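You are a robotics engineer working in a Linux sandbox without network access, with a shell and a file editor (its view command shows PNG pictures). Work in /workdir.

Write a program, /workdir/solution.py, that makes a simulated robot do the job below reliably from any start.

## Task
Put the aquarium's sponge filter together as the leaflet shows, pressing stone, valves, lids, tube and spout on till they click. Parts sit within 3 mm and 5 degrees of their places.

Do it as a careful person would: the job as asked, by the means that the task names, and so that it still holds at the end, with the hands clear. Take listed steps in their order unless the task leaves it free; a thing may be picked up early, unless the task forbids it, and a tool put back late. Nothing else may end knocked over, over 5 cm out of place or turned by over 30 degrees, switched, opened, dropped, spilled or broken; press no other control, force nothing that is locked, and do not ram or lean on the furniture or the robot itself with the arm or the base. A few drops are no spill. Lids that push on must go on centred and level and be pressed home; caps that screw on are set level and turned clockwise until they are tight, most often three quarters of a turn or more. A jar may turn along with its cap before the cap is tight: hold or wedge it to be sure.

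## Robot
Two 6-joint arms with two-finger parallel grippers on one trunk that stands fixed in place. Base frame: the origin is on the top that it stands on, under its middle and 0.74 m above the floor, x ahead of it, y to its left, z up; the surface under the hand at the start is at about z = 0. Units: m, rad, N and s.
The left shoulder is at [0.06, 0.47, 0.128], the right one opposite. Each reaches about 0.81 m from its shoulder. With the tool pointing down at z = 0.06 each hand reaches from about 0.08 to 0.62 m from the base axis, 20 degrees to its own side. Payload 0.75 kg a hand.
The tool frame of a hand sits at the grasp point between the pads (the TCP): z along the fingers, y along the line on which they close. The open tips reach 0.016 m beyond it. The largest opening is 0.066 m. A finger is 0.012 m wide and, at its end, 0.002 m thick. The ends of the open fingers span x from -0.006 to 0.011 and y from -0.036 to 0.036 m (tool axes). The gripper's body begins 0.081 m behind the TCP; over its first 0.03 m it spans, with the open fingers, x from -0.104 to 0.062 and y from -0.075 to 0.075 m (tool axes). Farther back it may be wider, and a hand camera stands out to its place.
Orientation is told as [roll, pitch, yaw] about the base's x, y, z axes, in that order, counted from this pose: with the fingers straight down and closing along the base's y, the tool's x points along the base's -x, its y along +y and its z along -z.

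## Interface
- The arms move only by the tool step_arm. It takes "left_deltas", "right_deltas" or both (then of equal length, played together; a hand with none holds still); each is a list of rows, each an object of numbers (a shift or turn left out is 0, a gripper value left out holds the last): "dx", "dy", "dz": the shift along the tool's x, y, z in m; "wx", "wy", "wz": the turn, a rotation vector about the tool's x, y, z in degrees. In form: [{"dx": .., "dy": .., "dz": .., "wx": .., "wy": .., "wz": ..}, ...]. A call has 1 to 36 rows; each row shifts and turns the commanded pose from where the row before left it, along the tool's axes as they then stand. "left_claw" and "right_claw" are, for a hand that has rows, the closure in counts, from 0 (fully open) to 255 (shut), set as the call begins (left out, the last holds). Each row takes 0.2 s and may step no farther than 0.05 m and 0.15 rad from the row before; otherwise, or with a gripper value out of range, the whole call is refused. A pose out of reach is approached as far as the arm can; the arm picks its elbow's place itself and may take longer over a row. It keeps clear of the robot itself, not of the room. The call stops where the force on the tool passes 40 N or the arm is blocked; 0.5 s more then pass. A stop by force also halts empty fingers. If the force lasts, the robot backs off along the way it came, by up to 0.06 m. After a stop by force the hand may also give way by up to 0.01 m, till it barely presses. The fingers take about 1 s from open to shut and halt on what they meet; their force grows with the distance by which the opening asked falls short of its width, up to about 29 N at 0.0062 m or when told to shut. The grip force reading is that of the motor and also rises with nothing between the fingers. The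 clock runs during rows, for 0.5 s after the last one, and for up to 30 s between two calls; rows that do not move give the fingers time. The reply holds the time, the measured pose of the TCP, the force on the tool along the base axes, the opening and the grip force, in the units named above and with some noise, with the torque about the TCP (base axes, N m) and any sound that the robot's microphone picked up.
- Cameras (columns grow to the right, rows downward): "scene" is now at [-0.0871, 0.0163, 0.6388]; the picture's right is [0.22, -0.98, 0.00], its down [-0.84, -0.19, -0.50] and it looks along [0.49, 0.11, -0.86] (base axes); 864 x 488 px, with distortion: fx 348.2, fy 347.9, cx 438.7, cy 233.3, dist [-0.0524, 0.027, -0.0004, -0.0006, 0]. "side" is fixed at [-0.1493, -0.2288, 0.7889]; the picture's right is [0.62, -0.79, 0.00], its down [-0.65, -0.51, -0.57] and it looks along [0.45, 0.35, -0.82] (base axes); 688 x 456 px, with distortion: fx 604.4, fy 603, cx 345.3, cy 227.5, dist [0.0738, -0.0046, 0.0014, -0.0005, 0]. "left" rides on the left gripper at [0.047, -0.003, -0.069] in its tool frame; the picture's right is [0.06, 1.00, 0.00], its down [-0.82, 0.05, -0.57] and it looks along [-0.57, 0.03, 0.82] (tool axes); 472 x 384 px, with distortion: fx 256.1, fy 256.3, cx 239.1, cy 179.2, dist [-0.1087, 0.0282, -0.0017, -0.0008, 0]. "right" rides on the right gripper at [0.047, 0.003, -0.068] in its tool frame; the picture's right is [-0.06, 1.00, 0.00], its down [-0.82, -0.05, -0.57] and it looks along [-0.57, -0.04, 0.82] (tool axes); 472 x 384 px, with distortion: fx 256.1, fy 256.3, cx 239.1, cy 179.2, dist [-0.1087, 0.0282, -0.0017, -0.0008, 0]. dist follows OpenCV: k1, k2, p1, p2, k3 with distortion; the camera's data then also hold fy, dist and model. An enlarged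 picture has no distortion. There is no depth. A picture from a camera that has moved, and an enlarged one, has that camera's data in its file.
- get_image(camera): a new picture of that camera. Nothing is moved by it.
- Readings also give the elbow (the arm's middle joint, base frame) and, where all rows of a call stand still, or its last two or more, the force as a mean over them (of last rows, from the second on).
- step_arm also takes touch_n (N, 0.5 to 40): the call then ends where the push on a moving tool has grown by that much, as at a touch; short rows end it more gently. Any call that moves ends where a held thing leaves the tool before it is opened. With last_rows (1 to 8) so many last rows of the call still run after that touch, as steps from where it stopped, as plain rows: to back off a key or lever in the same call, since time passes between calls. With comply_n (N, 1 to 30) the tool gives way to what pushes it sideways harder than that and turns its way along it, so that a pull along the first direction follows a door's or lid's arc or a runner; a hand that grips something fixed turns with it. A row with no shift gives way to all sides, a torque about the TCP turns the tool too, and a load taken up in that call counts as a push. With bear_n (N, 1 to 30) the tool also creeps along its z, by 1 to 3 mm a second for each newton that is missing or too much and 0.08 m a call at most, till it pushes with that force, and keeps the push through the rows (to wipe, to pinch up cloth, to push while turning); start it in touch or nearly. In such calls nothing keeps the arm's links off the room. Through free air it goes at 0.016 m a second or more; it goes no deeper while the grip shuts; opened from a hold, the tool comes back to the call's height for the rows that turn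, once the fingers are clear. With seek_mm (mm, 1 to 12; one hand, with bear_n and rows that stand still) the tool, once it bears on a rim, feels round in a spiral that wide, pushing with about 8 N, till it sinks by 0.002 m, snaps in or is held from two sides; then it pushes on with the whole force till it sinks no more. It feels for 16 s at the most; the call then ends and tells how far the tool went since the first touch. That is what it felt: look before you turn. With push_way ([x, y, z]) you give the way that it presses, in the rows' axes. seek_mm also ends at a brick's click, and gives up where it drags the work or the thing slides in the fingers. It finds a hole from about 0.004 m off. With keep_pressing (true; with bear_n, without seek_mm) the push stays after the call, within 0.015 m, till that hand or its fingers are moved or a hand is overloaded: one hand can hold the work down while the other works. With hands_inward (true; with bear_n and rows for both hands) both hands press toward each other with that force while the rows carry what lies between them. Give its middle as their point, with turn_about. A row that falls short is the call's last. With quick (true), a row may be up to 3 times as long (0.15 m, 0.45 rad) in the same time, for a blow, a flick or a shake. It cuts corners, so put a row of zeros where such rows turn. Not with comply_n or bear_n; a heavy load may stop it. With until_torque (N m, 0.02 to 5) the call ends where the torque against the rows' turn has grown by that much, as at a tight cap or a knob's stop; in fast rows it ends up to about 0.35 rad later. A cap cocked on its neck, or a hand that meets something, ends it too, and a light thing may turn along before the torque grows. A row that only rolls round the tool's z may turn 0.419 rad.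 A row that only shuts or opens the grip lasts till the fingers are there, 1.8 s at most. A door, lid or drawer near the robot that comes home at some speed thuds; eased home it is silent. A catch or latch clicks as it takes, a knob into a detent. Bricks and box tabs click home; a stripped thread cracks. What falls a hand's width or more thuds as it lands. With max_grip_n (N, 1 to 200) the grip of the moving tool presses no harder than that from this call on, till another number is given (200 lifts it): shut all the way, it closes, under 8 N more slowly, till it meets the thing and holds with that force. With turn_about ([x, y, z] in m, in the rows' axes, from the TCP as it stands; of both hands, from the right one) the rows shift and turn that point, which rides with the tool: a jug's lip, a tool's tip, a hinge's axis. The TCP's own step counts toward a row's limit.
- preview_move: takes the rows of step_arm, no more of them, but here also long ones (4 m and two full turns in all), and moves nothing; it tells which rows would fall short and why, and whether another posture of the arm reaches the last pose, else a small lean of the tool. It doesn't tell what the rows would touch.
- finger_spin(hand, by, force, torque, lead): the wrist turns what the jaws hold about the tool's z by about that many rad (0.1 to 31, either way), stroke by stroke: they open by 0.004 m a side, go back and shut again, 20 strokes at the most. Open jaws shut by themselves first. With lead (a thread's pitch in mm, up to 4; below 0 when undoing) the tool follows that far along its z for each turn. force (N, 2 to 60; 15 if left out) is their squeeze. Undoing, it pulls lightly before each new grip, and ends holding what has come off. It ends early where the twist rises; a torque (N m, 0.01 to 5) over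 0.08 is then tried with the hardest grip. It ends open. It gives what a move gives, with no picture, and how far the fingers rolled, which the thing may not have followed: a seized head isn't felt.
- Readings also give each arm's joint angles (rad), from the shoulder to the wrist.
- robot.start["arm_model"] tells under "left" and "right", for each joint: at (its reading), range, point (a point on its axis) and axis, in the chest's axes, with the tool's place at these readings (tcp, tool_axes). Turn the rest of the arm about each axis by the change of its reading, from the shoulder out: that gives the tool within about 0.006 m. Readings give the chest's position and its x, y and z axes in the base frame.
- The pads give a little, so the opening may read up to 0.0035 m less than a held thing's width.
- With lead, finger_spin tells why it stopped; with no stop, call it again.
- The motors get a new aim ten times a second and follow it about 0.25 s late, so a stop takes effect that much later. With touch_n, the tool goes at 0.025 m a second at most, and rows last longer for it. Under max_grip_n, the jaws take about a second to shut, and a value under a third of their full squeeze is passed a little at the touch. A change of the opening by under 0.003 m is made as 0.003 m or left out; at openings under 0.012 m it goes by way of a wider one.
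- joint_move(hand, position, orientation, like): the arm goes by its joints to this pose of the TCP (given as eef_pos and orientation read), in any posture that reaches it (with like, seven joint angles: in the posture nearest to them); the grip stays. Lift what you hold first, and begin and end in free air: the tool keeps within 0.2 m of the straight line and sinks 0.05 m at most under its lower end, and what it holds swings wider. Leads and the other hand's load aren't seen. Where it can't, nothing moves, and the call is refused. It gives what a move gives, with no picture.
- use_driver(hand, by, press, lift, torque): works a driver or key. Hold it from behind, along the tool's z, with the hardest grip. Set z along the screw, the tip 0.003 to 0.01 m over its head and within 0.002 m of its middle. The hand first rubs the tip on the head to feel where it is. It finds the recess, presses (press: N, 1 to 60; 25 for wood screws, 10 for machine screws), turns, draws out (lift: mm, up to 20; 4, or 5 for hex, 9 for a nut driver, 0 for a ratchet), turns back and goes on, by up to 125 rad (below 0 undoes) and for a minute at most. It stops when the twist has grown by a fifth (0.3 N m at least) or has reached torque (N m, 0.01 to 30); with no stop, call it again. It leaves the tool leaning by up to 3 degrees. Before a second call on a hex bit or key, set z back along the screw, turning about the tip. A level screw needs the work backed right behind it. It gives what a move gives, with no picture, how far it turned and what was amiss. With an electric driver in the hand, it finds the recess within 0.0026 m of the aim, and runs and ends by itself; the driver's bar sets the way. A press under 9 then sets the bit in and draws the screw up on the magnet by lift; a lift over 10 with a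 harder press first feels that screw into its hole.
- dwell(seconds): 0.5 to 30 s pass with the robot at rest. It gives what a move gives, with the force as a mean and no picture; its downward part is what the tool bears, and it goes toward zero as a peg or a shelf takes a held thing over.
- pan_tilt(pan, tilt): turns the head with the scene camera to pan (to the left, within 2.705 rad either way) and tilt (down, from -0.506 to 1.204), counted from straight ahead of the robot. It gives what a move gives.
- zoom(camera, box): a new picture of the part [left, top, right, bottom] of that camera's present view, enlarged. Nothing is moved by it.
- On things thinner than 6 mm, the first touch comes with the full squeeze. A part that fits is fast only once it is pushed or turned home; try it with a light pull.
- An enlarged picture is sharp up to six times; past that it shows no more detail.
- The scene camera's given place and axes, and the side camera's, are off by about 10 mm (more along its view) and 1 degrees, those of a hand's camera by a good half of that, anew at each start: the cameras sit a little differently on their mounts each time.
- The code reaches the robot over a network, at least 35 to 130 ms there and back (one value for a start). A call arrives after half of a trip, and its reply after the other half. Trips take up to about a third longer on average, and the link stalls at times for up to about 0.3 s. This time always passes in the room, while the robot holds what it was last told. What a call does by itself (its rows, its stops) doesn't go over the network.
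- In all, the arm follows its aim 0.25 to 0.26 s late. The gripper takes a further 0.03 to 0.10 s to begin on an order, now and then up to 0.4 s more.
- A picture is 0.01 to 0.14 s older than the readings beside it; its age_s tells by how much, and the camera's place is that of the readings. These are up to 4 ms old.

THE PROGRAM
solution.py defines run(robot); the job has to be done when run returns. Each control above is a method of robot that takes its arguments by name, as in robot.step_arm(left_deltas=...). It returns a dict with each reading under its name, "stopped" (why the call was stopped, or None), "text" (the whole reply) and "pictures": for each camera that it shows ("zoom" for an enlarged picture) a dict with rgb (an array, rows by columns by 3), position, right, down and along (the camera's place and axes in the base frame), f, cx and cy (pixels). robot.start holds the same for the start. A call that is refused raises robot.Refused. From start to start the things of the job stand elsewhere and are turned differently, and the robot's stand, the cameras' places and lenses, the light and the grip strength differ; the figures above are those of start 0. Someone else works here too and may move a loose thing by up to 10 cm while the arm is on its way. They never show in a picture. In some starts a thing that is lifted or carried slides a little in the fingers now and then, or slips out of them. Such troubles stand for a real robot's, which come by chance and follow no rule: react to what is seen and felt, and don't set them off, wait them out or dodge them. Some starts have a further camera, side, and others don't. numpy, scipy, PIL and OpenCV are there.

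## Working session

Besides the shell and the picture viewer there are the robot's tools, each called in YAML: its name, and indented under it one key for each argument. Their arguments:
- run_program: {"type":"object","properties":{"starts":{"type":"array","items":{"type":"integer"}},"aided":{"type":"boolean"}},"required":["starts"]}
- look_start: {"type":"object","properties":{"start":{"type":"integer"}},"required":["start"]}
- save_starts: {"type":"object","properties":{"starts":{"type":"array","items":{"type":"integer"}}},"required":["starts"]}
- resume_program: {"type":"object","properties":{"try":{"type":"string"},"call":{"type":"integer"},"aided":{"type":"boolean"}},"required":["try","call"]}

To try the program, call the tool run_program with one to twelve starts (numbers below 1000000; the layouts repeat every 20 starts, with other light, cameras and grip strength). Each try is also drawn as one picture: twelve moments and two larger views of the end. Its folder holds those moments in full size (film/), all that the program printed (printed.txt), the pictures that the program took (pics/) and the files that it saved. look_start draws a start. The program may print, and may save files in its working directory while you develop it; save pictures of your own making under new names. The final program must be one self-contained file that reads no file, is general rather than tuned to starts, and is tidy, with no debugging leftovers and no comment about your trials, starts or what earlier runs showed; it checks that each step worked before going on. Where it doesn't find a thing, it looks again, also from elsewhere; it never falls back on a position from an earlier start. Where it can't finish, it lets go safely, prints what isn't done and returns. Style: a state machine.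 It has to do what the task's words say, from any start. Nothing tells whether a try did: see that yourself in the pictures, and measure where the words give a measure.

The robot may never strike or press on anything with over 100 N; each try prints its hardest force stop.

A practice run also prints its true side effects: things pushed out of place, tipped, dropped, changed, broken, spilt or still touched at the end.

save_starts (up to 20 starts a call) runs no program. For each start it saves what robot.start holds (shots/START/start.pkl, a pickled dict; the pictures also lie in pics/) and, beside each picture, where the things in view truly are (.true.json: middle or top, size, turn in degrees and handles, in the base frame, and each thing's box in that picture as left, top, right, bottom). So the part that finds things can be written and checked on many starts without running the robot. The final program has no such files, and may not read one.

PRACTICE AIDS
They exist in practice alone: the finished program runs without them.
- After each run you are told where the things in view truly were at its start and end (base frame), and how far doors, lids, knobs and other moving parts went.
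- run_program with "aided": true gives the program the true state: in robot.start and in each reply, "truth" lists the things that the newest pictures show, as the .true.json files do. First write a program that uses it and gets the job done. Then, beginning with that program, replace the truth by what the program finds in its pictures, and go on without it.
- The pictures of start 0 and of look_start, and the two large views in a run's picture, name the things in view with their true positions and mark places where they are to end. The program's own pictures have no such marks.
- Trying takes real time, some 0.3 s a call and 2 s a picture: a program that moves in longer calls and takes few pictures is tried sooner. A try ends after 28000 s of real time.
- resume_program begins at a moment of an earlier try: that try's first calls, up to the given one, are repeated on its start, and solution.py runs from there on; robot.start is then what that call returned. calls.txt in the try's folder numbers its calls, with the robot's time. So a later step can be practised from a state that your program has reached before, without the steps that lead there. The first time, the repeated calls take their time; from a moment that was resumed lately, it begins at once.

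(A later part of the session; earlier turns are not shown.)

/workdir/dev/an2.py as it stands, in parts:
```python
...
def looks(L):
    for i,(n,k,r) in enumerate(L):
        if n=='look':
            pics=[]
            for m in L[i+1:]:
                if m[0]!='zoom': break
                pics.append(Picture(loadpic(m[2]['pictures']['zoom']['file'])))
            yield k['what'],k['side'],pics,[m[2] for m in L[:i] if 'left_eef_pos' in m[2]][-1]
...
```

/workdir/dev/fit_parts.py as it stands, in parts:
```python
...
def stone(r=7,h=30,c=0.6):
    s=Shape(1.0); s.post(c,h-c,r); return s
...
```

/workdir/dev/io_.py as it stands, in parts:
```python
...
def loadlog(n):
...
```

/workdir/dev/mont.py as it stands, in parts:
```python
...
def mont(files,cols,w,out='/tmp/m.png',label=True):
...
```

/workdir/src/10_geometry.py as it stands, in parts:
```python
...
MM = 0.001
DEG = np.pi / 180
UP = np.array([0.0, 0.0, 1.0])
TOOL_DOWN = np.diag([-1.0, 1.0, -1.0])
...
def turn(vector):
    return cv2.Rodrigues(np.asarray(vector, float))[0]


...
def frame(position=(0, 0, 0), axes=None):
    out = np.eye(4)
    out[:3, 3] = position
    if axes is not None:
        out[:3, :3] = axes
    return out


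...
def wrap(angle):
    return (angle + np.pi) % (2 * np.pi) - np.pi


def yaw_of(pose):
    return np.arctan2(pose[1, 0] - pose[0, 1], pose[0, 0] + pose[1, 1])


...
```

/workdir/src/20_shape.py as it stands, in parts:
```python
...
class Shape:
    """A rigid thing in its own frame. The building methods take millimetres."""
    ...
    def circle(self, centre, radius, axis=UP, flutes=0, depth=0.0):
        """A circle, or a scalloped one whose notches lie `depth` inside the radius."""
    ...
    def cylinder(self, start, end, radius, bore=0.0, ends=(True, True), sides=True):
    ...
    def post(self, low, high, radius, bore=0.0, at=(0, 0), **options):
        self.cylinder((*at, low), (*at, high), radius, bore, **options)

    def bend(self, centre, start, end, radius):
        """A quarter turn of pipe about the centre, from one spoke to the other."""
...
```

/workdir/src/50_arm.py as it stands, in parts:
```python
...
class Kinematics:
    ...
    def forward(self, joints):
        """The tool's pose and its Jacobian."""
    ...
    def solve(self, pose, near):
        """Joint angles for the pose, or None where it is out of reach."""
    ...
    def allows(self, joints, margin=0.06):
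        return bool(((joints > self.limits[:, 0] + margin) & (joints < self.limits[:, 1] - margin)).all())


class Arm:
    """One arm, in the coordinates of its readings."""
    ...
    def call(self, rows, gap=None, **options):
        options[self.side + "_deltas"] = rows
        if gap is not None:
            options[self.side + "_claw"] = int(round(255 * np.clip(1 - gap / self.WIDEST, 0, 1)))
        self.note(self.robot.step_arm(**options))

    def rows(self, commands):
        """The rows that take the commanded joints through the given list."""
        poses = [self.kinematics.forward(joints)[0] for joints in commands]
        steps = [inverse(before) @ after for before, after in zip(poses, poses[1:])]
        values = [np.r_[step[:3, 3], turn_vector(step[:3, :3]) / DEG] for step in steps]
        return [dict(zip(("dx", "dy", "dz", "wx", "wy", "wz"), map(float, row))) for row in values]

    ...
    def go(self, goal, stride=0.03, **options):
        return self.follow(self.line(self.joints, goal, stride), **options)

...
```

```bash
cd /workdir && cat dev/build.py dev/logw.py dev/e5.py dev/io_.py dev/an2.py dev/shapefit.py dev/fit_parts.py dev/mont.py
```

```text
import glob,sys,os
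"build.py [upto] [extra files]: concatenates src into solution.py"
upto=sys.argv[1]; s=''
for f in sorted(glob.glob('/workdir/src/*.py')):
    if os.path.basename(f)[:2]<=upto: s+=open(f).read()
for f in sys.argv[2:]: s+='\n\n'+open(f).read()
open('/workdir/solution.py','w').write(s)
import pickle, time
np.set_printoptions(precision=2,suppress=True,linewidth=170)
class Log:
    def __init__(s,robot):
        s.r=robot; s.start=robot.start; s.log=[('start',{},s.slim(robot.start))]; s.Refused=robot.Refused; s.truth=robot.start.get('truth')
    def slim(s,r):
        r=dict(r)
        if 'pictures' in r: r['pictures']={c:{k:v for k,v in p.items() if k!='rgb'} for c,p in r['pictures'].items()}
        return r
    def __getattr__(s,n):
        def f(**k):
            r=getattr(s.r,n)(**k); s.log.append((n,k,s.slim(r))); s.truth=r.get('truth'); return r
        return f
    def mark(s,name,**k): s.log.append((name,k,{}))
    def save(s): pickle.dump(s.log,open('log.pkl','wb'))
def run(robot):
    robot=Log(robot)
    try: main(robot)
    finally: robot.save()
def ori(yaw,pitch=0): return turn(yaw*DEG*UP)@turn([0,-pitch*DEG,0])@TOOL_DOWN
def jfor(a,T):
    k=a.kinematics; d=T[:3,3]-k.pivots[0]; h=np.arctan2(d[1],d[0]); sg=k.axes[0][2]
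    q=np.array([h*sg,0,1.5,0,1.5,0]); P=k.forward(q)[0]
    q[5]=wrap(yaw_of(T@frame(axes=TOOL_DOWN))-yaw_of(P@frame(axes=TOOL_DOWN)))*np.sign(k.axes[5][2])
    q=k.solve(T,q)
    if q is None: return None
    q[5]=wrap(q[5]); return q if k.allows(q) else None
def main(robot):
    T={}
    for t in robot.start['truth']: T.setdefault(t['name'],[]).append(np.array(t['centre']))
    L=Arm(robot,'left'); R=Arm(robot,'right')
    cam={a.side:inverse(a.reading)@Picture(robot.start['pictures'][a.side]).pose for a in(L,R)}
    R.go(jfor(R,frame((0.3,-0.45,0.25),ori(0))))
    def zoom(a,X,rad):
        C=a.reading@cam[a.side]; l=carry(inverse(C),X); u,v=239+250*l[0]/l[2],179+250*l[1]/l[2]
        h=min(190,max(rad*256/l[2],32)); w=h*472/384; u=np.clip(u,w,472-w); v=np.clip(v,h,384-h)
        robot.zoom(camera=a.side,box=[int(u-w),int(v-h),int(u+w),int(v+h)])
    for a in(L,R):
        robot.mark('fingers',side=a.side); robot.zoom(camera=a.side,box=[89,50,383,290])
    def look(a,X,yaw,pitch,d,rads,name,safe=0.17):
        Rm=ori(yaw,pitch); pos=X-Rm@(np.array([-0.2,0,0.98])*d)
        q=jfor(a,frame(pos,Rm))
        if q is None: print('no reach',name,yaw,pitch); return
        if safe:
            up=a.reading.copy(); up[2,3]=max(up[2,3],safe); a.go(jfor(a,up))
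            a.go(jfor(a,frame((pos[0],pos[1],max(pos[2],safe)),Rm)))
        a.go(q); print(name,'arrive',twist_between(a.reading,frame(pos,Rm))*1000)
        for i in range(3):
            a.settle(q,tries=1,tolerance=1e-4); print('    ',twist_between(a.reading,frame(pos,Rm))*1000,(q-a.joints)*1000)
        robot.mark('look',what=name,side=a.side)
        for r in rads: zoom(a,X,r)
    F=T['weighted filter foot'][0]
    for yaw,pitch,d in((0,0,0.16),(-90,0,0.16),(-170,0,0.16),(60,0,0.16),(-60,0,0.22),(-60,15,0.13),(-60,0,0.13)):
        look(L,F,yaw,pitch,d,[0.1],'foot')
    for off in((3,0,0),(6,0,0),(3,0,0),(0,0,0),(0,3,0),(0,6,0),(0,3,0),(0,0,0),(0,0,3),(0,0,0)):
        look(L,F+np.array(off)*MM,-60,0,0.13,[0.1],'foot',0)
    for n in('check valve','air valve','air stone'):
        look(L,T[n][0],0,0,0.12,[0.035],n); look(L,T[n][0],-70,20,0.14,[0.035],n)
    look(L,T['air valve'][0],90,20,0.14,[0.035],'air valve')
    for n,i,r in(('strainer lid',0,0.075),('black coarse sponge',0,0.06),('ceramic block',0,0.045)):
        look(L,T[n][i],0,0,0.14,[r],n); look(L,T[n][i],-50,25,0.14,[r],n)
    L.go(jfor(L,frame((0.3,0.5,0.25),ori(0))))
    for n,r,d in(('outlet spout',0.05,0.17),('lift tube',0.1,0.13),('blue fine sponge',0.06,0.16)):
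        look(R,T[n][0],0,0,d,[r],n,0.2); look(R,T[n][0],80,25,d,[r],n,0.2)
    R.go(jfor(R,frame((0.3,-0.45,0.25),ori(0))))
import json,cv2,numpy as np,glob,pickle,os,sys
np.set_printoptions(precision=3,suppress=True,linewidth=170)
def lib(upto='99'):
    g={}
    for f in sorted(glob.glob('/workdir/src/*.py')):
        if os.path.basename(f)[:2]<=upto: exec(compile(open(f).read(),f,'exec'),g)
    return g
def loadpic(path):
    d=json.load(open(path[:-4]+'.json')); d={k:(np.array(v) if isinstance(v,list) else v) for k,v in d.items()}
    d['rgb']=cv2.imread(path)[:,:,::-1].copy(); return d
def rundir(n): return glob.glob(f'/workdir/runs/{int(n):03d}_*')[0]
def loadlog(n):
    "log entries with their pictures attached, in order"
    d=rundir(n); L=pickle.load(open(d+'/log.pkl','rb'))
    files=[f for f in sorted(glob.glob(d+'/pics/*.png'),key=lambda f:int(os.path.basename(f).split('_')[0])) if not os.path.basename(f).startswith('000')]
    i=0
    for n_,k,r in L[1:]:
        for c,p in r.get('pictures',{}).items():
            p['file']=files[i]; i+=1
    return L
def rundir(n):
    if isinstance(n,str) and '_' in n: a,b=n.split('_'); return f'/workdir/runs/{int(a):03d}_start{b}'
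    return glob.glob(f'/workdir/runs/{int(n):03d}_*')[0]
from shapefit import *
globals().update(lib('59'))
np.set_printoptions(precision=1)
def calib(L):
    out={}
    for i,(n,k,r) in enumerate(L):
        if n=='fingers':
            h=k['side']; nom=inverse(toolpose(L[0][2],h))@Picture({**L[0][2]['pictures'][h],'rgb':np.zeros((2,2,3),np.uint8)}).pose
            pic=Picture(loadpic(L[i+1][2]['pictures']['zoom']['file'])); pic.pose=nom
            sh=finger_shape(0.0659); sh.hulls=[]
            c=[frame(pic.eye*(1-sc)) for sc in(0.86,0.93,1,1.07,1.14)]
            f=max([refine(sh,p,np.eye(4),diagcov(5,0.5),[pic],widths=(2,1.5,1,0.7,0.5,0.3,0.2)) for p in slide(sh,c,pic,(),0.018,5)],key=lambda f:f.merit)
            out[h]=(nom,inverse(f.pose)@nom,f.support)
    return out
def looks(L):
    for i,(n,k,r) in enumerate(L):
        if n=='look':
            pics=[]
            for m in L[i+1:]:
                if m[0]!='zoom': break
                pics.append(Picture(loadpic(m[2]['pictures']['zoom']['file'])))
            yield k['what'],k['side'],pics,[m[2] for m in L[:i] if 'left_eef_pos' in m[2]][-1]
if __name__=='__main__':
  for run in('5_0','5_3','5_8'):
    L=loadlog(run); C=calib(L); print(run,{h:(twist_between(c[0],c[1])*1000,round(c[2],2)) for h,c in C.items()})
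    t=[t for t in L[0][2]['truth'] if 'foot' in t['name']][0]; F=upright((*t['centre'][:2],0),t['yaw']*DEG)
    K=Kinematics(L[0][2],'left'); sh=foot_shape()
    for what,h,pics,r in looks(L):
        if what!='foot': continue
        nom,cam,_=C[h]; read=pics[0].pose@inverse(nom)
        for p in pics: p.pose=read@cam
        bl=[(finger_shape(0.0659),read,1*MM)]
        f=locate(sh,F,pics,bl,0.04); f=refine(sh,f.pose,F,diagcov(15,5),pics,bl,widths=(0.5,0.3,0.2,0.2))
        true=F@inverse(f.pose)@read; d=twist_between(read,true)
        q=K.solve(read,np.array(r[h+'_joint angles'])[K.JOINTS]); qt=K.solve(true,q)
        print('%.2f'%f.support,read[:3,3]*1000,'err',d[:3]*1000,d[3:]/DEG,'dq',(qt-q)*1000,'q6 %.2f'%q[5])
from io_ import *
g=lib('39'); globals().update(g)
def draw(pic,items,blockers=(),zoom=1,gamma=0.7):
    im=(255*(pic.rgb[:,:,::-1]/255.)**gamma).astype(np.uint8)
    if zoom!=1: im=cv2.resize(im,None,fx=zoom,fy=zoom,interpolation=cv2.INTER_CUBIC)
    for shape,pose in items:
        s=EdgeSamples(shape,pose,pic,blockers)
        if len(s)<4: continue
        w=np.maximum(0.25*MM,0.8/s.scale)
        o,st=s.peaks(3*np.median(w)); seen,cr=match_edges(o,st,np.zeros(len(s)),w)
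        for p,c in zip(s.pixels,cr):
            cv2.circle(im,tuple(np.round(((p+0.5)*zoom-0.5)*16).astype(int)),14,(0,255,255) if c>0.3 else (255,0,255),-1,cv2.LINE_AA,4)
    return im
def bundle(make,par,sig,views,widths=(1.5,1.2,1,0.7,0.5,0.4,0.3,0.25,0.2,0.2),verbose=True):
    """views: list of dict(pose,prior,spread,pics,blockers)"""
    names=[k for k in par if sig.get(k,0)>0]; p0=dict(par); par=dict(par)
    for width in widths:
        if not hasattr(views[0]['pics'][0],'extra'): sh=make(**par); alt=[make(**{**par,k:par[k]+1e-4}) for k in names]
        n=len(names); N=n+6*len(views); blocks=[]
        for vi,v in enumerate(views):
            for pic in v['pics']:
                if hasattr(pic,'extra'):
                    sh=make(**par,**pic.extra); alt=[make(**{**par,k:par[k]+1e-4},**pic.extra) for k in names]
                s=EdgeSamples(sh,v['pose'],pic,v.get('blockers',()))
                if len(s)<4: continue
                eye=carry(inverse(v['pose']),pic.eye); P=sh.outline(eye)[0]
                J=np.zeros((len(s),N))
                for j,a in enumerate(alt):
                    Q=a.outline(eye)[0]
                    if len(Q)==len(P): J[:,j]=((((Q-P)[s.kept]/1e-4)@v['pose'][:3,:3].T)*s.push).sum(1)
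                J[:,n+6*vi:n+6*vi+6]=s.jacobian
                w=np.maximum(width*MM,0.8/s.scale)
                blocks.append((J,*s.peaks(3*np.median(w)),w,np.full(len(s),vi)))
        J,O,S,W,V=[np.concatenate(b) for b in zip(*blocks)]
        Pm=np.zeros((N,N)); mv=np.zeros(N)
        for j,k in enumerate(names): Pm[j,j]=1/sig[k]**2; mv[j]=par[k]-p0[k]
        for vi,v in enumerate(views):
            sl=slice(n+6*vi,n+6*vi+6); Pm[sl,sl]=np.linalg.inv(v['spread']); mv[sl]=twist_between(v['prior'],v['pose'])
        step=np.zeros(N)
        for _ in range(6):
            seen,cr=match_edges(O,S,J@step,W); w=J.T*(cr/(2*W)**2); I=w@J+Pm
            step=np.linalg.solve(I,w@seen-Pm@mv)
        for j,k in enumerate(names): par[k]+=step[j]
        for vi,v in enumerate(views): v['pose']=nudged(v['pose'],step[n+6*vi:n+6*vi+6]); v['support']=cr[V==vi].mean() if (V==vi).any() else 0
    sd=np.sqrt(np.diag(np.linalg.inv(I)))
    if verbose:
        print('  '.join(f'{k}={par[k]:.2f}±{sd[j]:.2f}' for j,k in enumerate(names)))
        print('support',np.round([v['support'] for v in views],2))
    return par
def diagcov(t,r): return np.diag(np.r_[np.ones(3)*t*MM,np.ones(3)*r*DEG]**2)
def locate(sh,prior,pics,blockers=(),reach=0.03,t=10,r=4,n=6):
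    c=[]
    for sc in(0.94,0.97,1,1.03,1.06):
        p=prior.copy(); p[:3,3]=pics[0].eye+(p[:3,3]-pics[0].eye)*sc; c.append(p)
    fits=[refine(sh,p,prior,diagcov(t,r),pics,blockers,widths=(2,1.5,1.2,0.8,0.5,0.3)) for p in slide(sh,c,pics[0],blockers,reach,n,1.5*MM)]
    return max(fits,key=lambda f:f.merit)

def undist(d):
    K=np.array([[d['f'],0,d['cx']],[0,d['fy'],d['cy']],[0,0,1]]); K2=K.copy(); K2[1,1]=d['f']
    e=dict(d); e['rgb']=cv2.undistort(d['rgb'],K,np.array(d['dist']),None,K2); return e
def toolpose(r,h): return frame(r[h+'_eef_pos'],Rotation.from_euler('xyz',r[h+'_orientation']).as_matrix()@TOOL_DOWN)
from an2 import *
from mont import mont
np.set_printoptions(precision=2)
def stone(r=7,h=30,c=0.6):
    s=Shape(1.0); s.post(c,h-c,r); return s
def airv(r=6.5,h=25,pr=2.5,ph=33.5,kz=14,kr=4.5,k0=9,k1=11.5,sr=2,c=0.3):
    s=Shape(0.9); s.post(c,h,r); s.post(h,ph,pr,ends=(1,0))
    s.cylinder((0,-k0,kz),(0,-k1,kz),kr); s.cylinder((0,-r,kz),(0,-k0,kz),sr,ends=(0,0)); return s
def check(r=6.3,h=28,pr=2.5,ph=36.5,b0=11,b1=15,br=6.5,c=0.3):
    s=Shape(0.9); s.post(c,h,r); s.post(h,ph,pr,ends=(1,0)); s.post(b0,b1,br); return s
def ceramic(r=19.5,h=36,hr=5,c=1.5,tr=18,c0=1):
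    s=Shape(2); s.post(c0,h-c,r); s.post(h-c,h,tr,hr,ends=(0,1),sides=False); return s
def lid(r=26,h=20,h2=22,r2=24,sr=7.5,sh=88,tr=3,th=95,c=0):
    s=Shape(2); s.post(c,h,r); s.post(h,h2,r2,ends=(0,0),sides=False); s.post(h2,sh,sr,ends=(1,0)); s.post(sh,th,tr,ends=(0,1),sides=False); return s
def sponge(n):
    def f(r=26,d=2,hr=9,hd=0.7,h=65,c=0.5,sr=25.7):
        s=Shape(2); s.post(0,h,r-d-.3,ends=(0,0),sides=False); s.barrels.append((np.zeros(3),np.array([0,0,h*MM]),sr*MM))
        s.circle((0,0,h),r,flutes=n,depth=d); s.circle((0,0,c),r,flutes=n,depth=d); s.circle((0,0,h),hr,flutes=n,depth=hd); return s
    return f
def tube(r=12,h=140,b0=9,b1=13,c=0):
    s=Shape(2); s.post(c,h,r); s.circle((0,0,b0),r); s.circle((0,0,b1),r); return s
def spout(r=15,h=18,pr=12.5,pz=35.5,L=32,ri=11,c=0):
    s=Shape(1.5); s.post(c,h,r); s.post(h,pz,pr,ends=(1,0)); s.ball((0,0,pz),pr,[(0,0,1),(0,1,0)])
    s.cylinder((0,0,pz),(0,-L,pz),pr,ends=(0,1)); s.circle((0,-L,pz),ri,(0,-1,0)); return s
import inspect
M={'air stone':stone,'air valve':airv,'check valve':check,'ceramic block':ceramic,'strainer lid':lid,'black coarse sponge':sponge(10),'blue fine sponge':sponge(14),'lift tube':tube,'outlet spout':spout}
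FIX={'air stone':['r'],'air valve':['r'],'check valve':['br'],'ceramic block':['r'],'strainer lid':['r'],'black coarse sponge':['h'],'blue fine sponge':['h'],'lift tube':['r'],'outlet spout':['r']}
if __name__=='__main__':
  V={}
  for run in('5_0','5_3','5_8'):
    L=loadlog(run); C=calib(L)
    for what,h,pics,r in looks(L):
        if what=='foot': continue
        t=[t for t in L[0][2]['truth'] if t['name']==what][0]; F=upright((*t['centre'][:2],t['foot_top_z'][0]),t['yaw']*DEG)
        if what=='outlet spout': F=F@frame((0,0.0085,0))
        if what=='air valve': F=F@frame((0,0.0025,0))
        nom,cam,_=C[h]; read=pics[0].pose@inverse(nom)
        for p in pics: p.pose=read@cam
        V.setdefault(what,[]).append(dict(prior=F,pics=pics,read=read,blockers=[(finger_shape(0.0659),read,1*MM)],spread=diagcov(15,5),run=run))
  ims=[]
  for what,views in V.items():
    if len(sys.argv)>1 and not any(a in what for a in sys.argv[1:]): continue
    make=M[what]; par={k:v.default for k,v in inspect.signature(make).parameters.items()}; sh=make()
    for v in views:
        best=None
        for e in [(0,0,0),(4,0,0),(-4,0,0),(0,4,0),(0,-4,0)]:
            P=inverse(nudged(v['read'],np.r_[0,0,0,np.array(e)*DEG])@inverse(v['read']))@v['prior']
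            c=[frame(v['pics'][0].eye+(P[:3,3]-v['pics'][0].eye)*sc,P[:3,:3]) for sc in(0.94,1,1.06)]
            for p in slide(sh,c,v['pics'][0],v['blockers'],0.03,2):
                f=refine(sh,p,v['prior'],v['spread'],v['pics'],v['blockers'],widths=(1.5,1.2,0.8,0.5,0.3))
                if best is None or f.merit>best.merit: best=f
        v['pose']=best.pose
    print(what); par=bundle(make,par,{k:(0 if k in FIX[what] else 1.5) for k in par},views,widths=(1,1,1,0.7,0.7,0.5,0.4,0.3,0.25,0.2,0.2,0.15,0.15))
    for v in views[::len(views)//3]:
        d=twist_between(v['read'],v['prior']@inverse(v['pose'])@v['read']); print('   ',v['run'],v['read'][:3,3],d[:3]*1000,d[3:]/DEG)
    for v in (views[0],views[1]):
        im=draw(v['pics'][0],[(make(**par),v['pose'])],v['blockers']); u=v['pics'][0].project(carry(v['pose'],[0,0,sh.outline(UP)[0][:,2].max()/2]))[0]
        x=int(np.clip(u[0]-140,0,472-280)); y=int(np.clip(u[1]-160,0,383-320)); ims.append(im[y:y+320,x:x+280])
  mont(ims,6,320)
import sys,cv2,numpy as np,os
def mont(files,cols,w,out='/tmp/m.png',label=True):
    ims=[]
    for f in files:
        im=cv2.imread(f) if isinstance(f,str) else f
        h=int(round(im.shape[0]*w/im.shape[1])); im=cv2.resize(im,(w,h),interpolation=cv2.INTER_AREA if w<im.shape[1] else cv2.INTER_CUBIC)
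        if label and isinstance(f,str): cv2.putText(im,os.path.basename(f)[:-4],(3,14),0,0.45,(0,255,255),1)
        ims.append(im)
    H=max(i.shape[0] for i in ims)
    ims=[np.pad(i,((0,H-i.shape[0]),(0,0),(0,0))) for i in ims]
    while len(ims)%cols: ims.append(np.zeros_like(ims[0]))
    cv2.imwrite(out,np.vstack([np.hstack(ims[i:i+cols]) for i in range(0,len(ims),cols)]))
if __name__=='__main__': mont(sys.argv[3:],int(sys.argv[1]),int(sys.argv[2]))
```

View /workdir/start0/pics/000_scene.png

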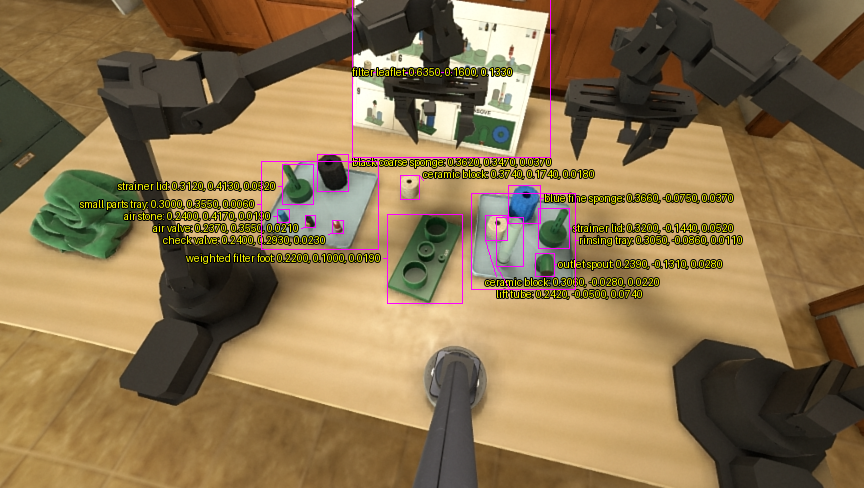

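```bash
cd /workdir && python3 - <<'E'
import pickle
s=pickle.load(open('shots/0/start.pkl','rb'))
print([k for k in s])
import json
t=json.load(open(__import__('glob').glob('shots/0/pics/*scene.true.json')[0]))
for x in (t if isinstance(t,list) else t.get('things',t)): print(x)
E
ls runs/005_start0/pics | wc -l
```

```text
['stopped', 'text', 't', 'left_eef_pos', 'left_orientation', 'left_ft_force', 'left_wrist_torque', 'left_finger_gap', 'left_finger_force', 'left_joint angles', 'left_elbow', 'right_eef_pos', 'right_orientation', 'right_ft_force', 'right_wrist_torque', 'right_finger_gap', 'right_finger_force', 'right_joint angles', 'right_elbow', 'chest position', 'chest axes', 'head pan, tilt', 'pictures', 'arm_model']
{'name': 'weighted filter foot', 'centre': [0.22, 0.1, 0.019], 'size': [0.18, 0.09, 0.038], 'yaw': -10.0, 'tilt': 0, 'foot_top_z': [0.0, 0.038], 'box': [387, 214, 462, 303]}
{'name': 'ceramic block', 'centre': [0.374, 0.174, 0.018], 'size': [0.039, 0.039, 0.036], 'yaw': 22.0, 'tilt': 0, 'foot_top_z': [0.0, 0.036], 'box': [400, 175, 419, 199]}
{'name': 'black coarse sponge', 'centre': [0.362, 0.347, 0.037], 'size': [0.052, 0.052, 0.065], 'yaw': -90.0, 'tilt': 0, 'foot_top_z': [0.004, 0.069], 'box': [317, 154, 348, 191]}
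{'name': 'ceramic block', 'centre': [0.306, -0.028, 0.022], 'size': [0.039, 0.039, 0.036], 'yaw': -86.0, 'tilt': 0, 'foot_top_z': [0.004, 0.04], 'box': [485, 215, 507, 240]}
{'name': 'blue fine sponge', 'centre': [0.366, -0.075, 0.037], 'size': [0.052, 0.052, 0.065], 'yaw': -86.0, 'tilt': 0, 'foot_top_z': [0.004, 0.069], 'box': [508, 185, 540, 223]}
{'name': 'strainer lid', 'centre': [0.312, 0.413, 0.052], 'size': [0.052, 0.052, 0.095], 'yaw': -90.0, 'tilt': 0, 'foot_top_z': [0.004, 0.099], 'box': [282, 164, 313, 204]}
{'name': 'strainer lid', 'centre': [0.32, -0.144, 0.052], 'size': [0.052, 0.052, 0.095], 'yaw': -86.0, 'tilt': 0, 'foot_top_z': [0.004, 0.099], 'box': [538, 208, 569, 248]}
{'name': 'air stone', 'centre': [0.24, 0.417, 0.019], 'size': [0.014, 0.014, 0.03], 'yaw': -90.0, 'tilt': 0, 'foot_top_z': [0.004, 0.034], 'box': [277, 209, 289, 222]}
{'name': 'lift tube', 'centre': [0.242, -0.05, 0.074], 'size': [0.024, 0.024, 0.14], 'yaw': -86.0, 'tilt': 0, 'foot_top_z': [0.004, 0.144], 'box': [496, 217, 523, 266]}
{'name': 'outlet spout', 'centre': [0.239, -0.131, 0.028], 'size': [0.03, 0.047, 0.048], 'yaw': -86.0, 'tilt': 0, 'foot_top_z': [0.004, 0.052], 'box': [535, 253, 554, 276]}
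{'name': 'air valve', 'centre': [0.237, 0.355, 0.021], 'size': [0.013, 0.018, 0.034], 'yaw': -90.0, 'tilt': 0, 'foot_top_z': [0.004, 0.038], 'box': [305, 215, 315, 227]}
{'name': 'check valve', 'centre': [0.24, 0.293, 0.023], 'size': [0.013, 0.013, 0.037], 'yaw': -90.0, 'tilt': 0, 'foot_top_z': [0.004, 0.041], 'box': [332, 220, 343, 233]}
{'name': 'rinsing tray', 'centre': [0.305, -0.086, 0.011], 'size': [0.2, 0.2, 0.022], 'yaw': -86.0, 'tilt': 0, 'foot_top_z': [0.0, 0.022], 'box': [471, 193, 575, 289]}
{'name': 'filter leaflet', 'centre': [0.635, 0.16, 0.133], 'size': [0.42, 0.193, 0.265], 'yaw': -93.0, 'tilt': 0, 'foot_top_z': [0.0, 0.265], 'box': [352, -13, 550, 157]}
{'name': 'small parts tray', 'centre': [0.3, 0.355, 0.006], 'size': [0.2, 0.2, 0.012], 'yaw': -90.0, 'tilt': 0, 'foot_top_z': [0.0, 0.012], 'box': [261, 161, 378, 249]}
84
```

```bash
cd /workdir/dev && python3 - <<'E'
from an2 import *
from mont import mont
L=loadlog('5_0')
ims=[]
for what,h,pics,r in looks(L):
    if what=='foot' and len(ims)>=1: continue
    ims.append(pics[0].rgb[:,:,::-1].copy())
print(len(ims))
mont(ims[:20],5,380)
E
```

```text
20
```

View /tmp/m.png

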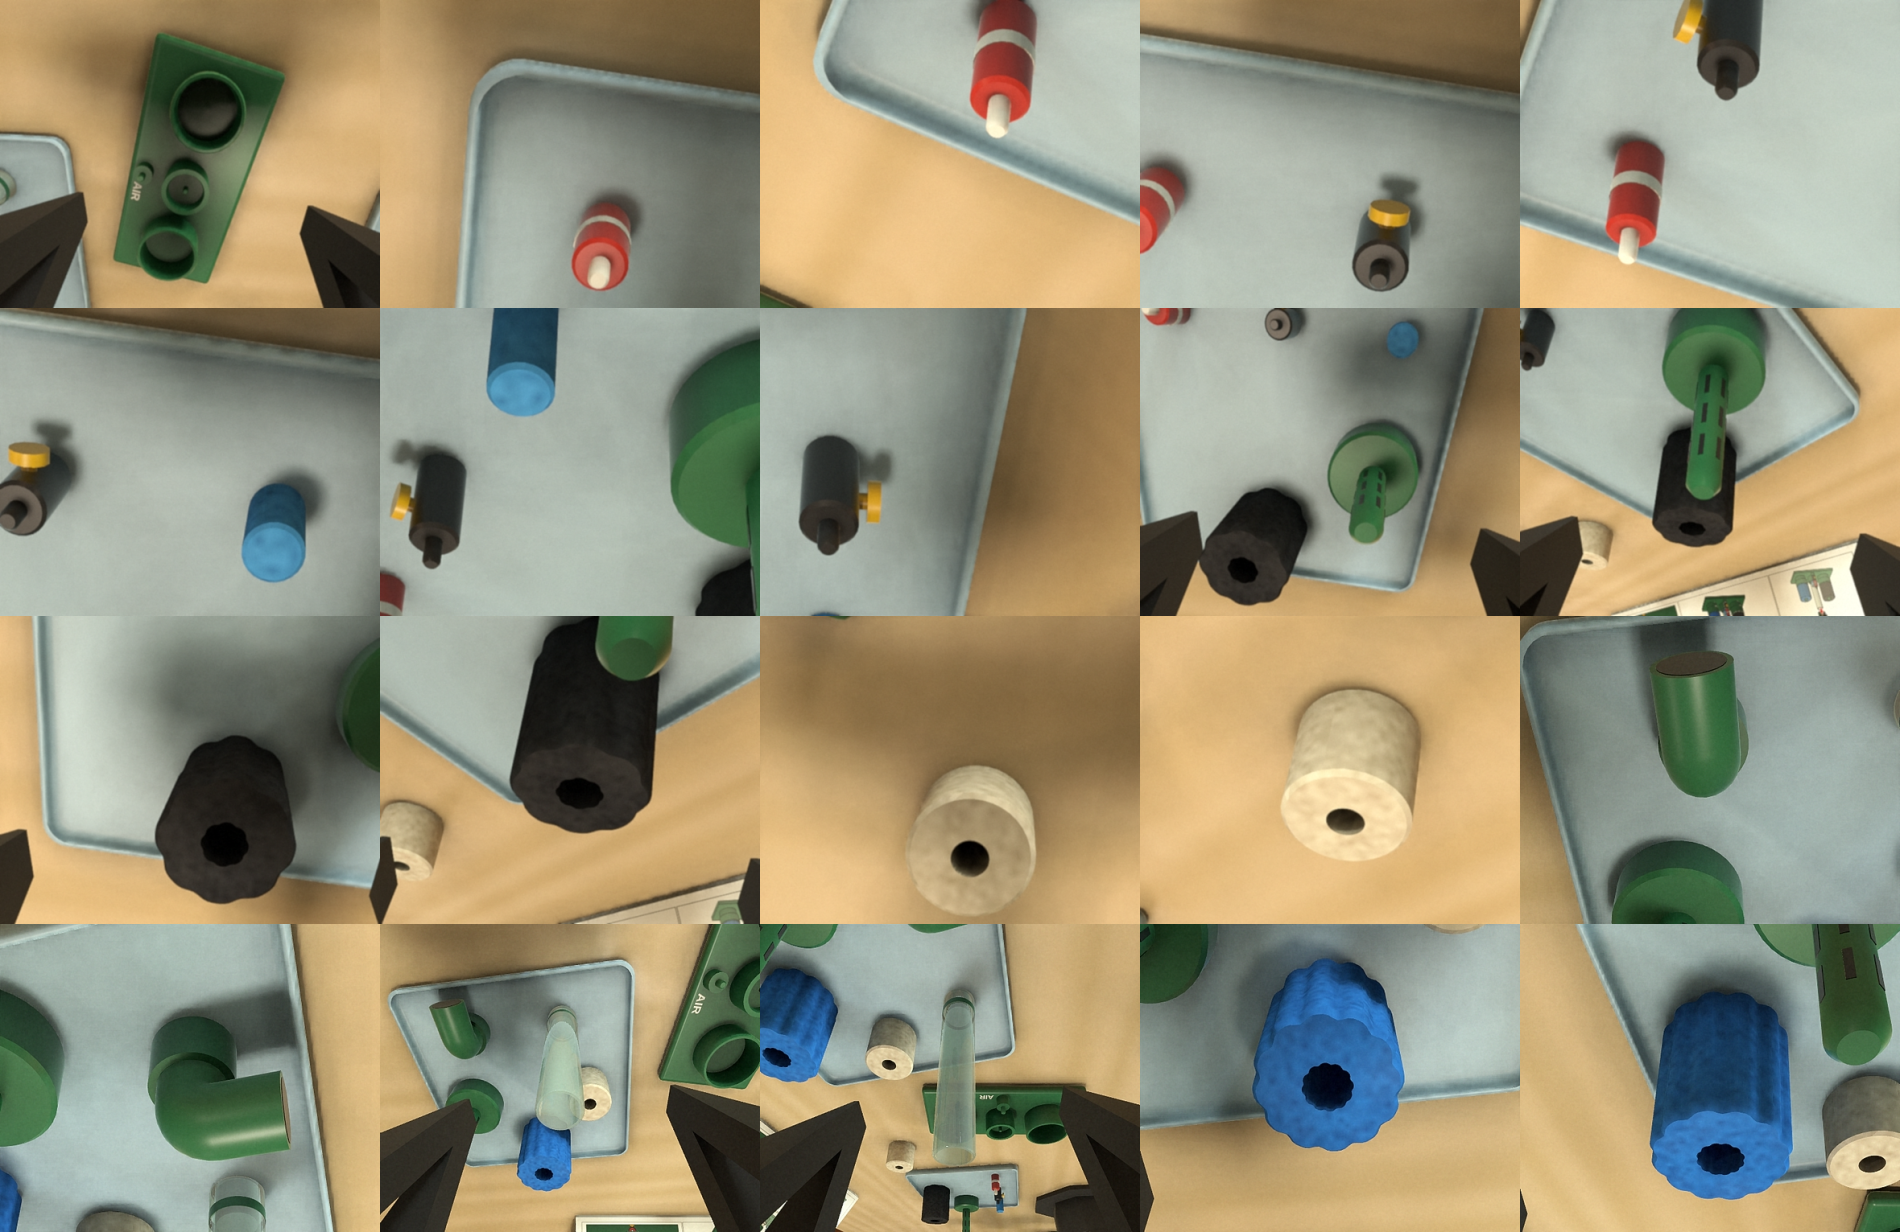

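```bash
cd /workdir/dev && python3 - <<'E'
import re
s=open('fit_parts.py').read()
a=s.index('def stone'); b=s.index("import inspect")
s=s[:a]+'''def stone(r=7.3,h=30,c=0.8,tr=6.5):
    s=Shape(1.0); s.post(c,h-c,r,ends=(1,0)); s.post(h-c,h,tr,ends=(0,1),sides=False); return s
def airv(r=6.8,h=25,pr=2.35,ph=34,kz=16,kr=4.8,k0=9,k1=12,sr=2,c=0.5,ps=32.5):
    s=Shape(0.9); s.post(c,h,r); s.post(h,ps,pr,ends=(1,0))
    s.cylinder((0,-k0,kz),(0,-k1,kz),kr); s.cylinder((0,-r,kz),(0,-k0,kz),sr,ends=(0,0)); return s
def check(r=6.8,h=27.5,pr=2.4,ps=35.5,b0=11,b1=15,br=6.9,c=0.5):
    s=Shape(0.9); s.post(c,h,r); s.post(h,ps,pr,ends=(1,0)); s.post(b0,b1,br); return s
def ceramic(r=20,h=36,hr=5.9,c=1.5,tr=18.5,c0=1.5):
    s=Shape(2); s.post(c0,h-c,r); s.post(h-c,h,tr,hr,ends=(0,1),sides=False); return s
def lid(r=27,h=21.5,h2=24,r2=24,sr=8.2,sh=88,tr=5,th=95,c=0):
    s=Shape(2); s.post(c,h,r); s.post(h,h2,r2,ends=(0,0),sides=False); s.post(h2,sh,sr,ends=(1,0)); s.post(sh,th,tr,ends=(0,1),sides=False); return s
def sponge(n):
    def f(r=26,d=1.8,hr=8.8,hd=0.5,h=65,c=0.0,sr=25.6):
        s=Shape(2); s.post(0,h,r-d-.3,ends=(0,0),sides=False); s.barrels.append((np.zeros(3),np.array([0,0,h*MM]),sr*MM))
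        s.circle((0,0,h),r,flutes=n,depth=d); s.circle((0,0,c),r,flutes=n,depth=d); s.circle((0,0,h),hr,flutes=n,depth=hd); return s
    return f
def tube(r=12.5,h=140,b0=8,b1=14,c=0):
    s=Shape(2); s.post(c,h,r); s.circle((0,0,b0),r); s.circle((0,0,b1),r); return s
def spout(r=15,h=18,pr=12.2,pz=35.5,L=31.5,ri=11,c=0,R=14):
    s=Shape(1.5); s.post(c,h,r); s.post(h,pz-R,pr,ends=(1,0)); s.bend((0,-R,pz-R),np.array([0,R,0]),np.array([0,0,R]),pr)
    s.cylinder((0,-R,pz),(0,-L,pz),pr,ends=(0,1)); s.circle((0,-L,pz),ri,(0,-1,0)); return s
'''+s[b:]
s=s.replace('sponge(10)','sponge(8)').replace('sponge(14)','sponge(12)')
s=re.sub(r"FIX=\{.*\}","FIX={'air stone':['h','c'],'air valve':['h','c'],'check valve':['h','c'],'ceramic block':['h','c0'],'strainer lid':['th','c'],'black coarse sponge':['h','c'],'blue fine sponge':['h','c'],'lift tube':['h','c'],'outlet spout':['r','c']}",s)
open('fit_parts.py','w').write(s)
E
time python3 fit_parts.py
```

```text
check valve
r=6.97±0.09  pr=2.54±0.04  ps=35.50±1.50  b0=12.16±0.12  b1=16.53±0.11  br=7.28±0.09
support [0.77 0.8  0.79 0.81 0.79 0.8 ]
    5_0 [0.21 0.29 0.15] [-7.56  0.06  5.08] [-4.22  5.64 -0.01]
    5_3 [0.2  0.24 0.14] [-3.14 -5.18 -0.3 ] [-2.1  -0.22 -0.01]
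    5_8 [0.21 0.29 0.14] [-0.55  7.62 -0.57] [-0.52  2.79 -0.01]
air valve
r=6.85±0.07  pr=2.32±0.03  ph=34.00±1.50  kz=16.19±0.11  kr=4.84±0.05  k0=8.88±0.09  k1=11.92±0.11  sr=1.95±0.07  ps=32.50±1.50
support [0.83 0.85 0.72 0.83 0.83 0.75 0.84 0.78 0.75]
    5_0 [0.21 0.36 0.14] [-5.75 -5.42  1.15] [-5.52  4.56  3.25]
    5_3 [0.2  0.3  0.14] [-1.98 -4.34 -4.  ] [-2.28 -0.78 -0.62]
    5_8 [0.21 0.35 0.14] [-1.28  2.86 -4.04] [-1.22  2.51  5.61]
air stone
r=7.43±0.11  tr=6.61±0.13
support [0.84 0.88 0.83 0.86 0.8  0.85]
    5_0 [0.22 0.42 0.14] [-3.29 -7.37 -0.27] [-6.53  2.6  -0.02]
    5_3 [0.21 0.37 0.13] [-1.01 -3.71 -3.99] [-1.92 -1.68 -0.01]
    5_8 [0.21 0.41 0.14] [-0.95  2.78 -4.94] [-1.97  1.75 -0.01]
strainer lid
r=26.57±0.17  h=21.12±0.21  h2=23.81±0.35  r2=24.00±1.50  sr=8.08±0.07  sh=88.00±1.50  tr=4.99±0.10
support [0.8  0.76 0.83 0.8  0.79 0.75]
    5_0 [0.28 0.41 0.19] [-0.07 -5.36 -0.73] [-6.73  2.79  0.01]
    5_3 [0.27 0.36 0.19] [ 0.7  -3.98 -3.97] [-1.7  -1.44 -0.  ]
    5_8 [0.28 0.4  0.19] [ 1.61  2.61 -4.88] [-2.07  2.28  0.  ]
black coarse sponge
r=26.05±0.21  d=2.21±0.14  hr=9.12±0.09  hd=0.69±0.12  sr=26.51±0.17
support [0.62 0.75 0.68 0.72 0.71 0.72]
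    5_0 [0.33 0.35 0.17] [-5.77 -3.45  4.28] [-6.06  2.51  2.6 ]
    5_3 [0.31 0.29 0.17] [-3.51 -4.7  -0.21] [-1.46 -2.1  -0.38]
    5_8 [0.28 0.33 0.17] [-1.62  2.8  -2.98] [-1.53  1.87  5.85]
ceramic block
r=19.95±0.10  hr=5.84±0.05  c=1.59±0.07  tr=18.44±0.10
support [0.68 0.85 0.8  0.88 0.66 0.75]
    5_0 [0.35 0.17 0.16] [-3.29  3.37  3.69] [-4.5   5.34  0.02]
    5_3 [0.26 0.24 0.16] [-2.32 -4.74 -1.79] [-2.04 -0.87 -0.  ]
    5_8 [0.34 0.22 0.15] [ 0.24  8.03 -0.97] [-0.86  2.59  0.03]
outlet spout
h=18.08±0.28  pr=12.10±0.03  pz=35.70±0.40  L=31.13±0.10  ri=12.09±0.08  R=9.81±0.34
support [0.72 0.79 0.73 0.74 0.79 0.75]
    5_0 [ 0.21 -0.13  0.19] [ 6.33  6.53 -8.48] [-1.25 -4.16  2.32]
    5_3 [ 0.2  -0.18  0.19] [ 9.87 -3.72 -7.41] [-2.97  0.76 -3.43]
    5_8 [ 0.2  -0.12  0.19] [-5.12  5.33 -3.06] [3.21 1.76 0.86]
lift tube
r=12.65±0.11  b0=10.42±0.52  b1=16.02±0.47
support [0.59 0.72 0.68 0.74 0.66 0.67]
    5_0 [ 0.22 -0.05  0.2 ] [ 6.6   6.72 -0.19] [-0.03  0.52  0.  ]
    5_3 [ 0.22 -0.1   0.2 ] [ 4.08 -6.85  1.15] [-2.   -0.49  0.01]
    5_8 [ 0.22 -0.04  0.2 ] [-2.85  3.73  8.9 ] [3.75 6.29 0.  ]
blue fine sponge
r=26.19±0.17  d=2.13±0.10  hr=9.21±0.07  hd=0.60±0.09  sr=27.07±0.13
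support [0.77 0.8  0.69 0.83 0.7  0.82]
    5_0 [ 0.33 -0.07  0.19] [-1.87  4.9  -1.62] [-1.72 -5.2   1.29]
    5_3 [ 0.33 -0.14  0.2 ] [-0.24 -5.44  1.14] [-1.81 -0.69 -4.36]
    5_8 [ 0.33 -0.08  0.2 ] [-9.89  4.27  5.33] [ 3.54 -0.28  0.96]
real	0m23.575s
user	0m26.453s
sys	0m0.943s
```

View /tmp/m.png

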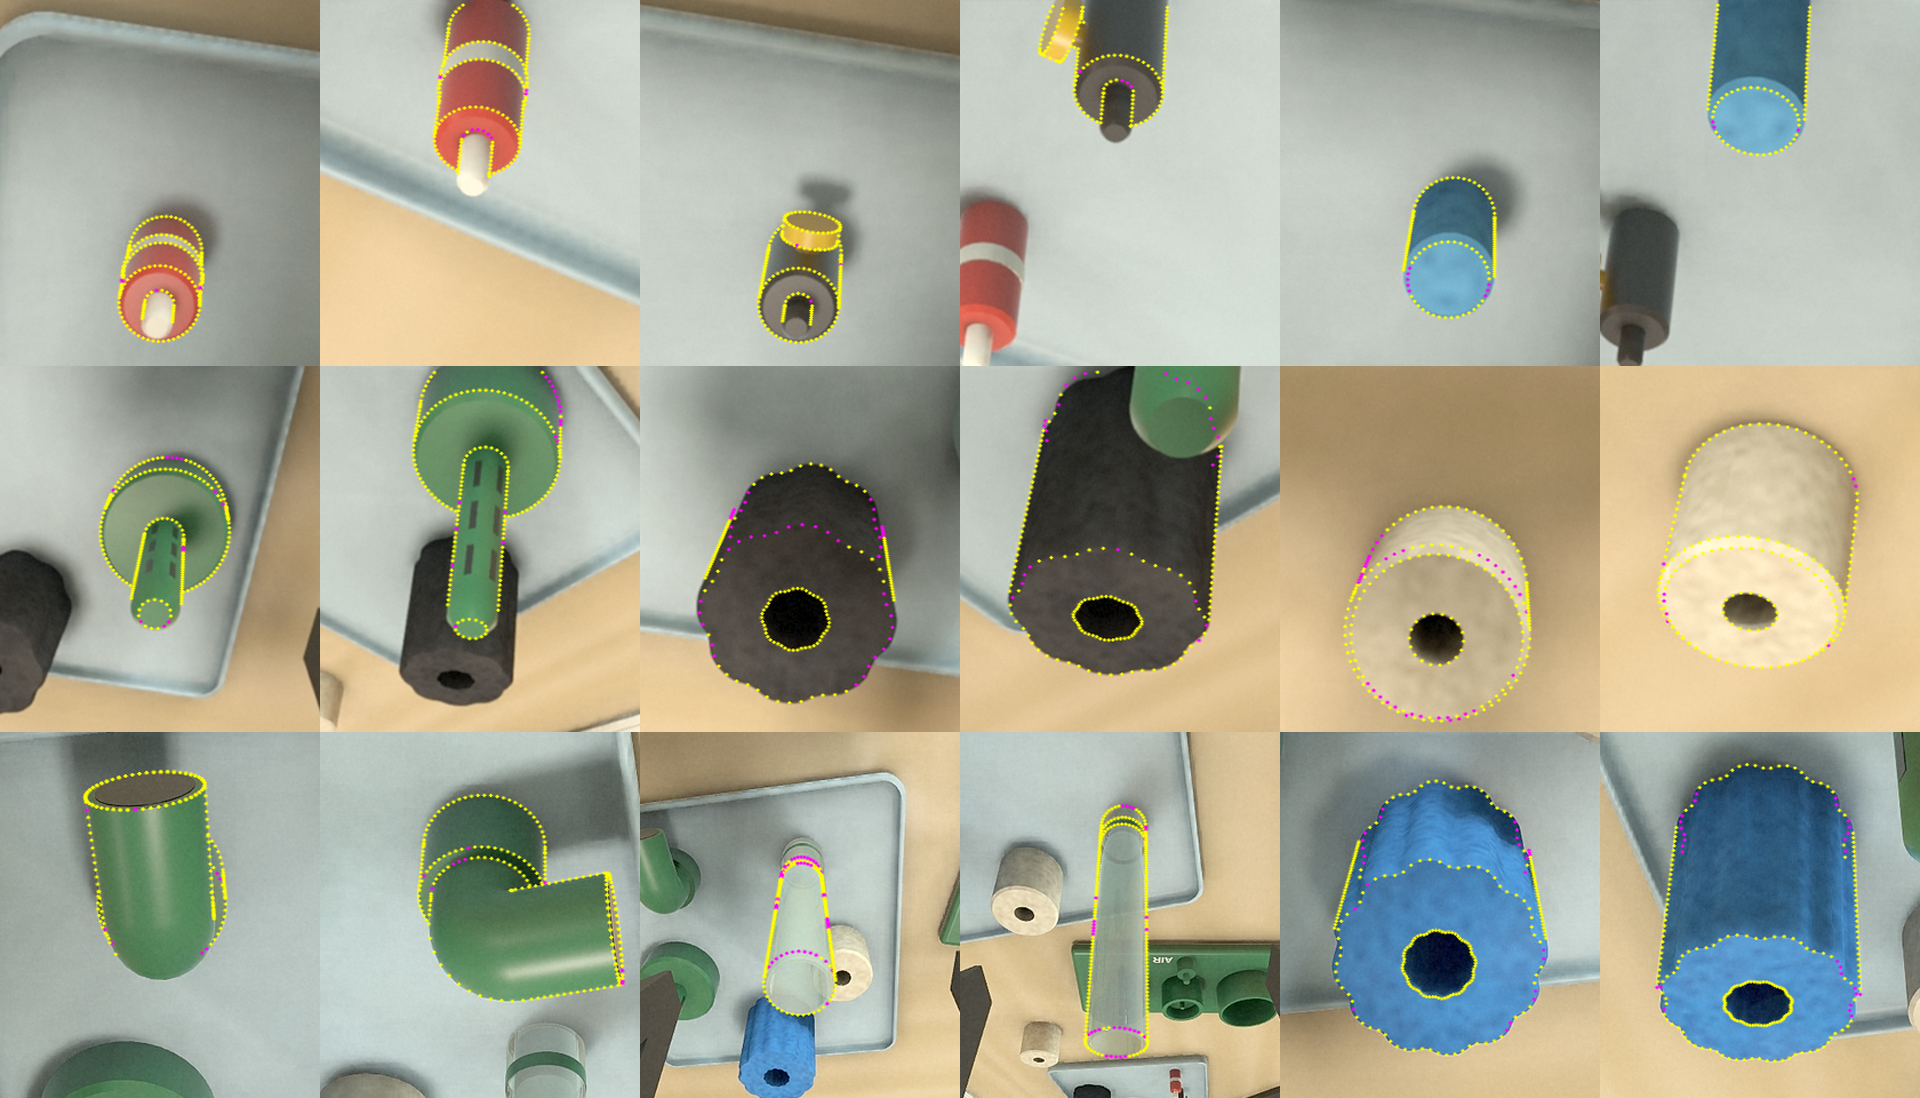

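```bash
cd /workdir && cat > dev/e6.py <<'E'
def ori(yaw,pitch=0): return turn(yaw*DEG*UP)@turn([0,-pitch*DEG,0])@TOOL_DOWN
def jfor(a,T):
    k=a.kinematics; d=T[:3,3]-k.pivots[0]; h=np.arctan2(d[1],d[0]); sg=k.axes[0][2]
    q=np.array([h*sg,0,1.5,0,1.5,0]); P=k.forward(q)[0]
    q[5]=wrap(yaw_of(T@frame(axes=TOOL_DOWN))-yaw_of(P@frame(axes=TOOL_DOWN)))*np.sign(k.axes[5][2])
    q=k.solve(T,q)
    if q is None: return None
    q[5]=wrap(q[5]); return q if k.allows(q) else None
def main(robot):
    L=Arm(robot,'left'); L.friction*=0
    rng=np.random.default_rng(1); out=[]
    for P,yaw in(((0.25,0.12,0.17),-30),((0.24,0.38,0.17),0)):
        L.go(jfor(L,frame(P,ori(yaw))))
        c=L.joints.copy()
        def step(d,n=1,rest=0,tag=''):
            nonlocal c
            cs=[c+d*i/n for i in range(n+1)]; c=cs[-1]
            L.call(L.rows(cs)+[{}]*rest); out.append((tag,n,rest,c.copy(),L.joints.copy(),L.force.copy(),L.reply['t'],P))
        step(np.zeros(6),tag='init')
        s=np.array([0.6,1,1,0.6,0.6,0.6])*1e-3
        for sg,n in((1,14),(-1,18),(1,16)):
            for i in range(n): step(sg*2*s,tag='ramp')
            step(np.zeros(6),1,10,tag='wait')
        if P[1]>0.3: continue
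        for n in(1,4):
            c0=c.copy()
            for i in range(14): step(c0+rng.uniform(-25,25,6)*s-c,n,tag='rand')
    pickle.dump(out,open('ramp.pkl','wb'))
E
python3 dev/build.py 59 dev/logw.py dev/e6.py
```

```text
(no output)
```

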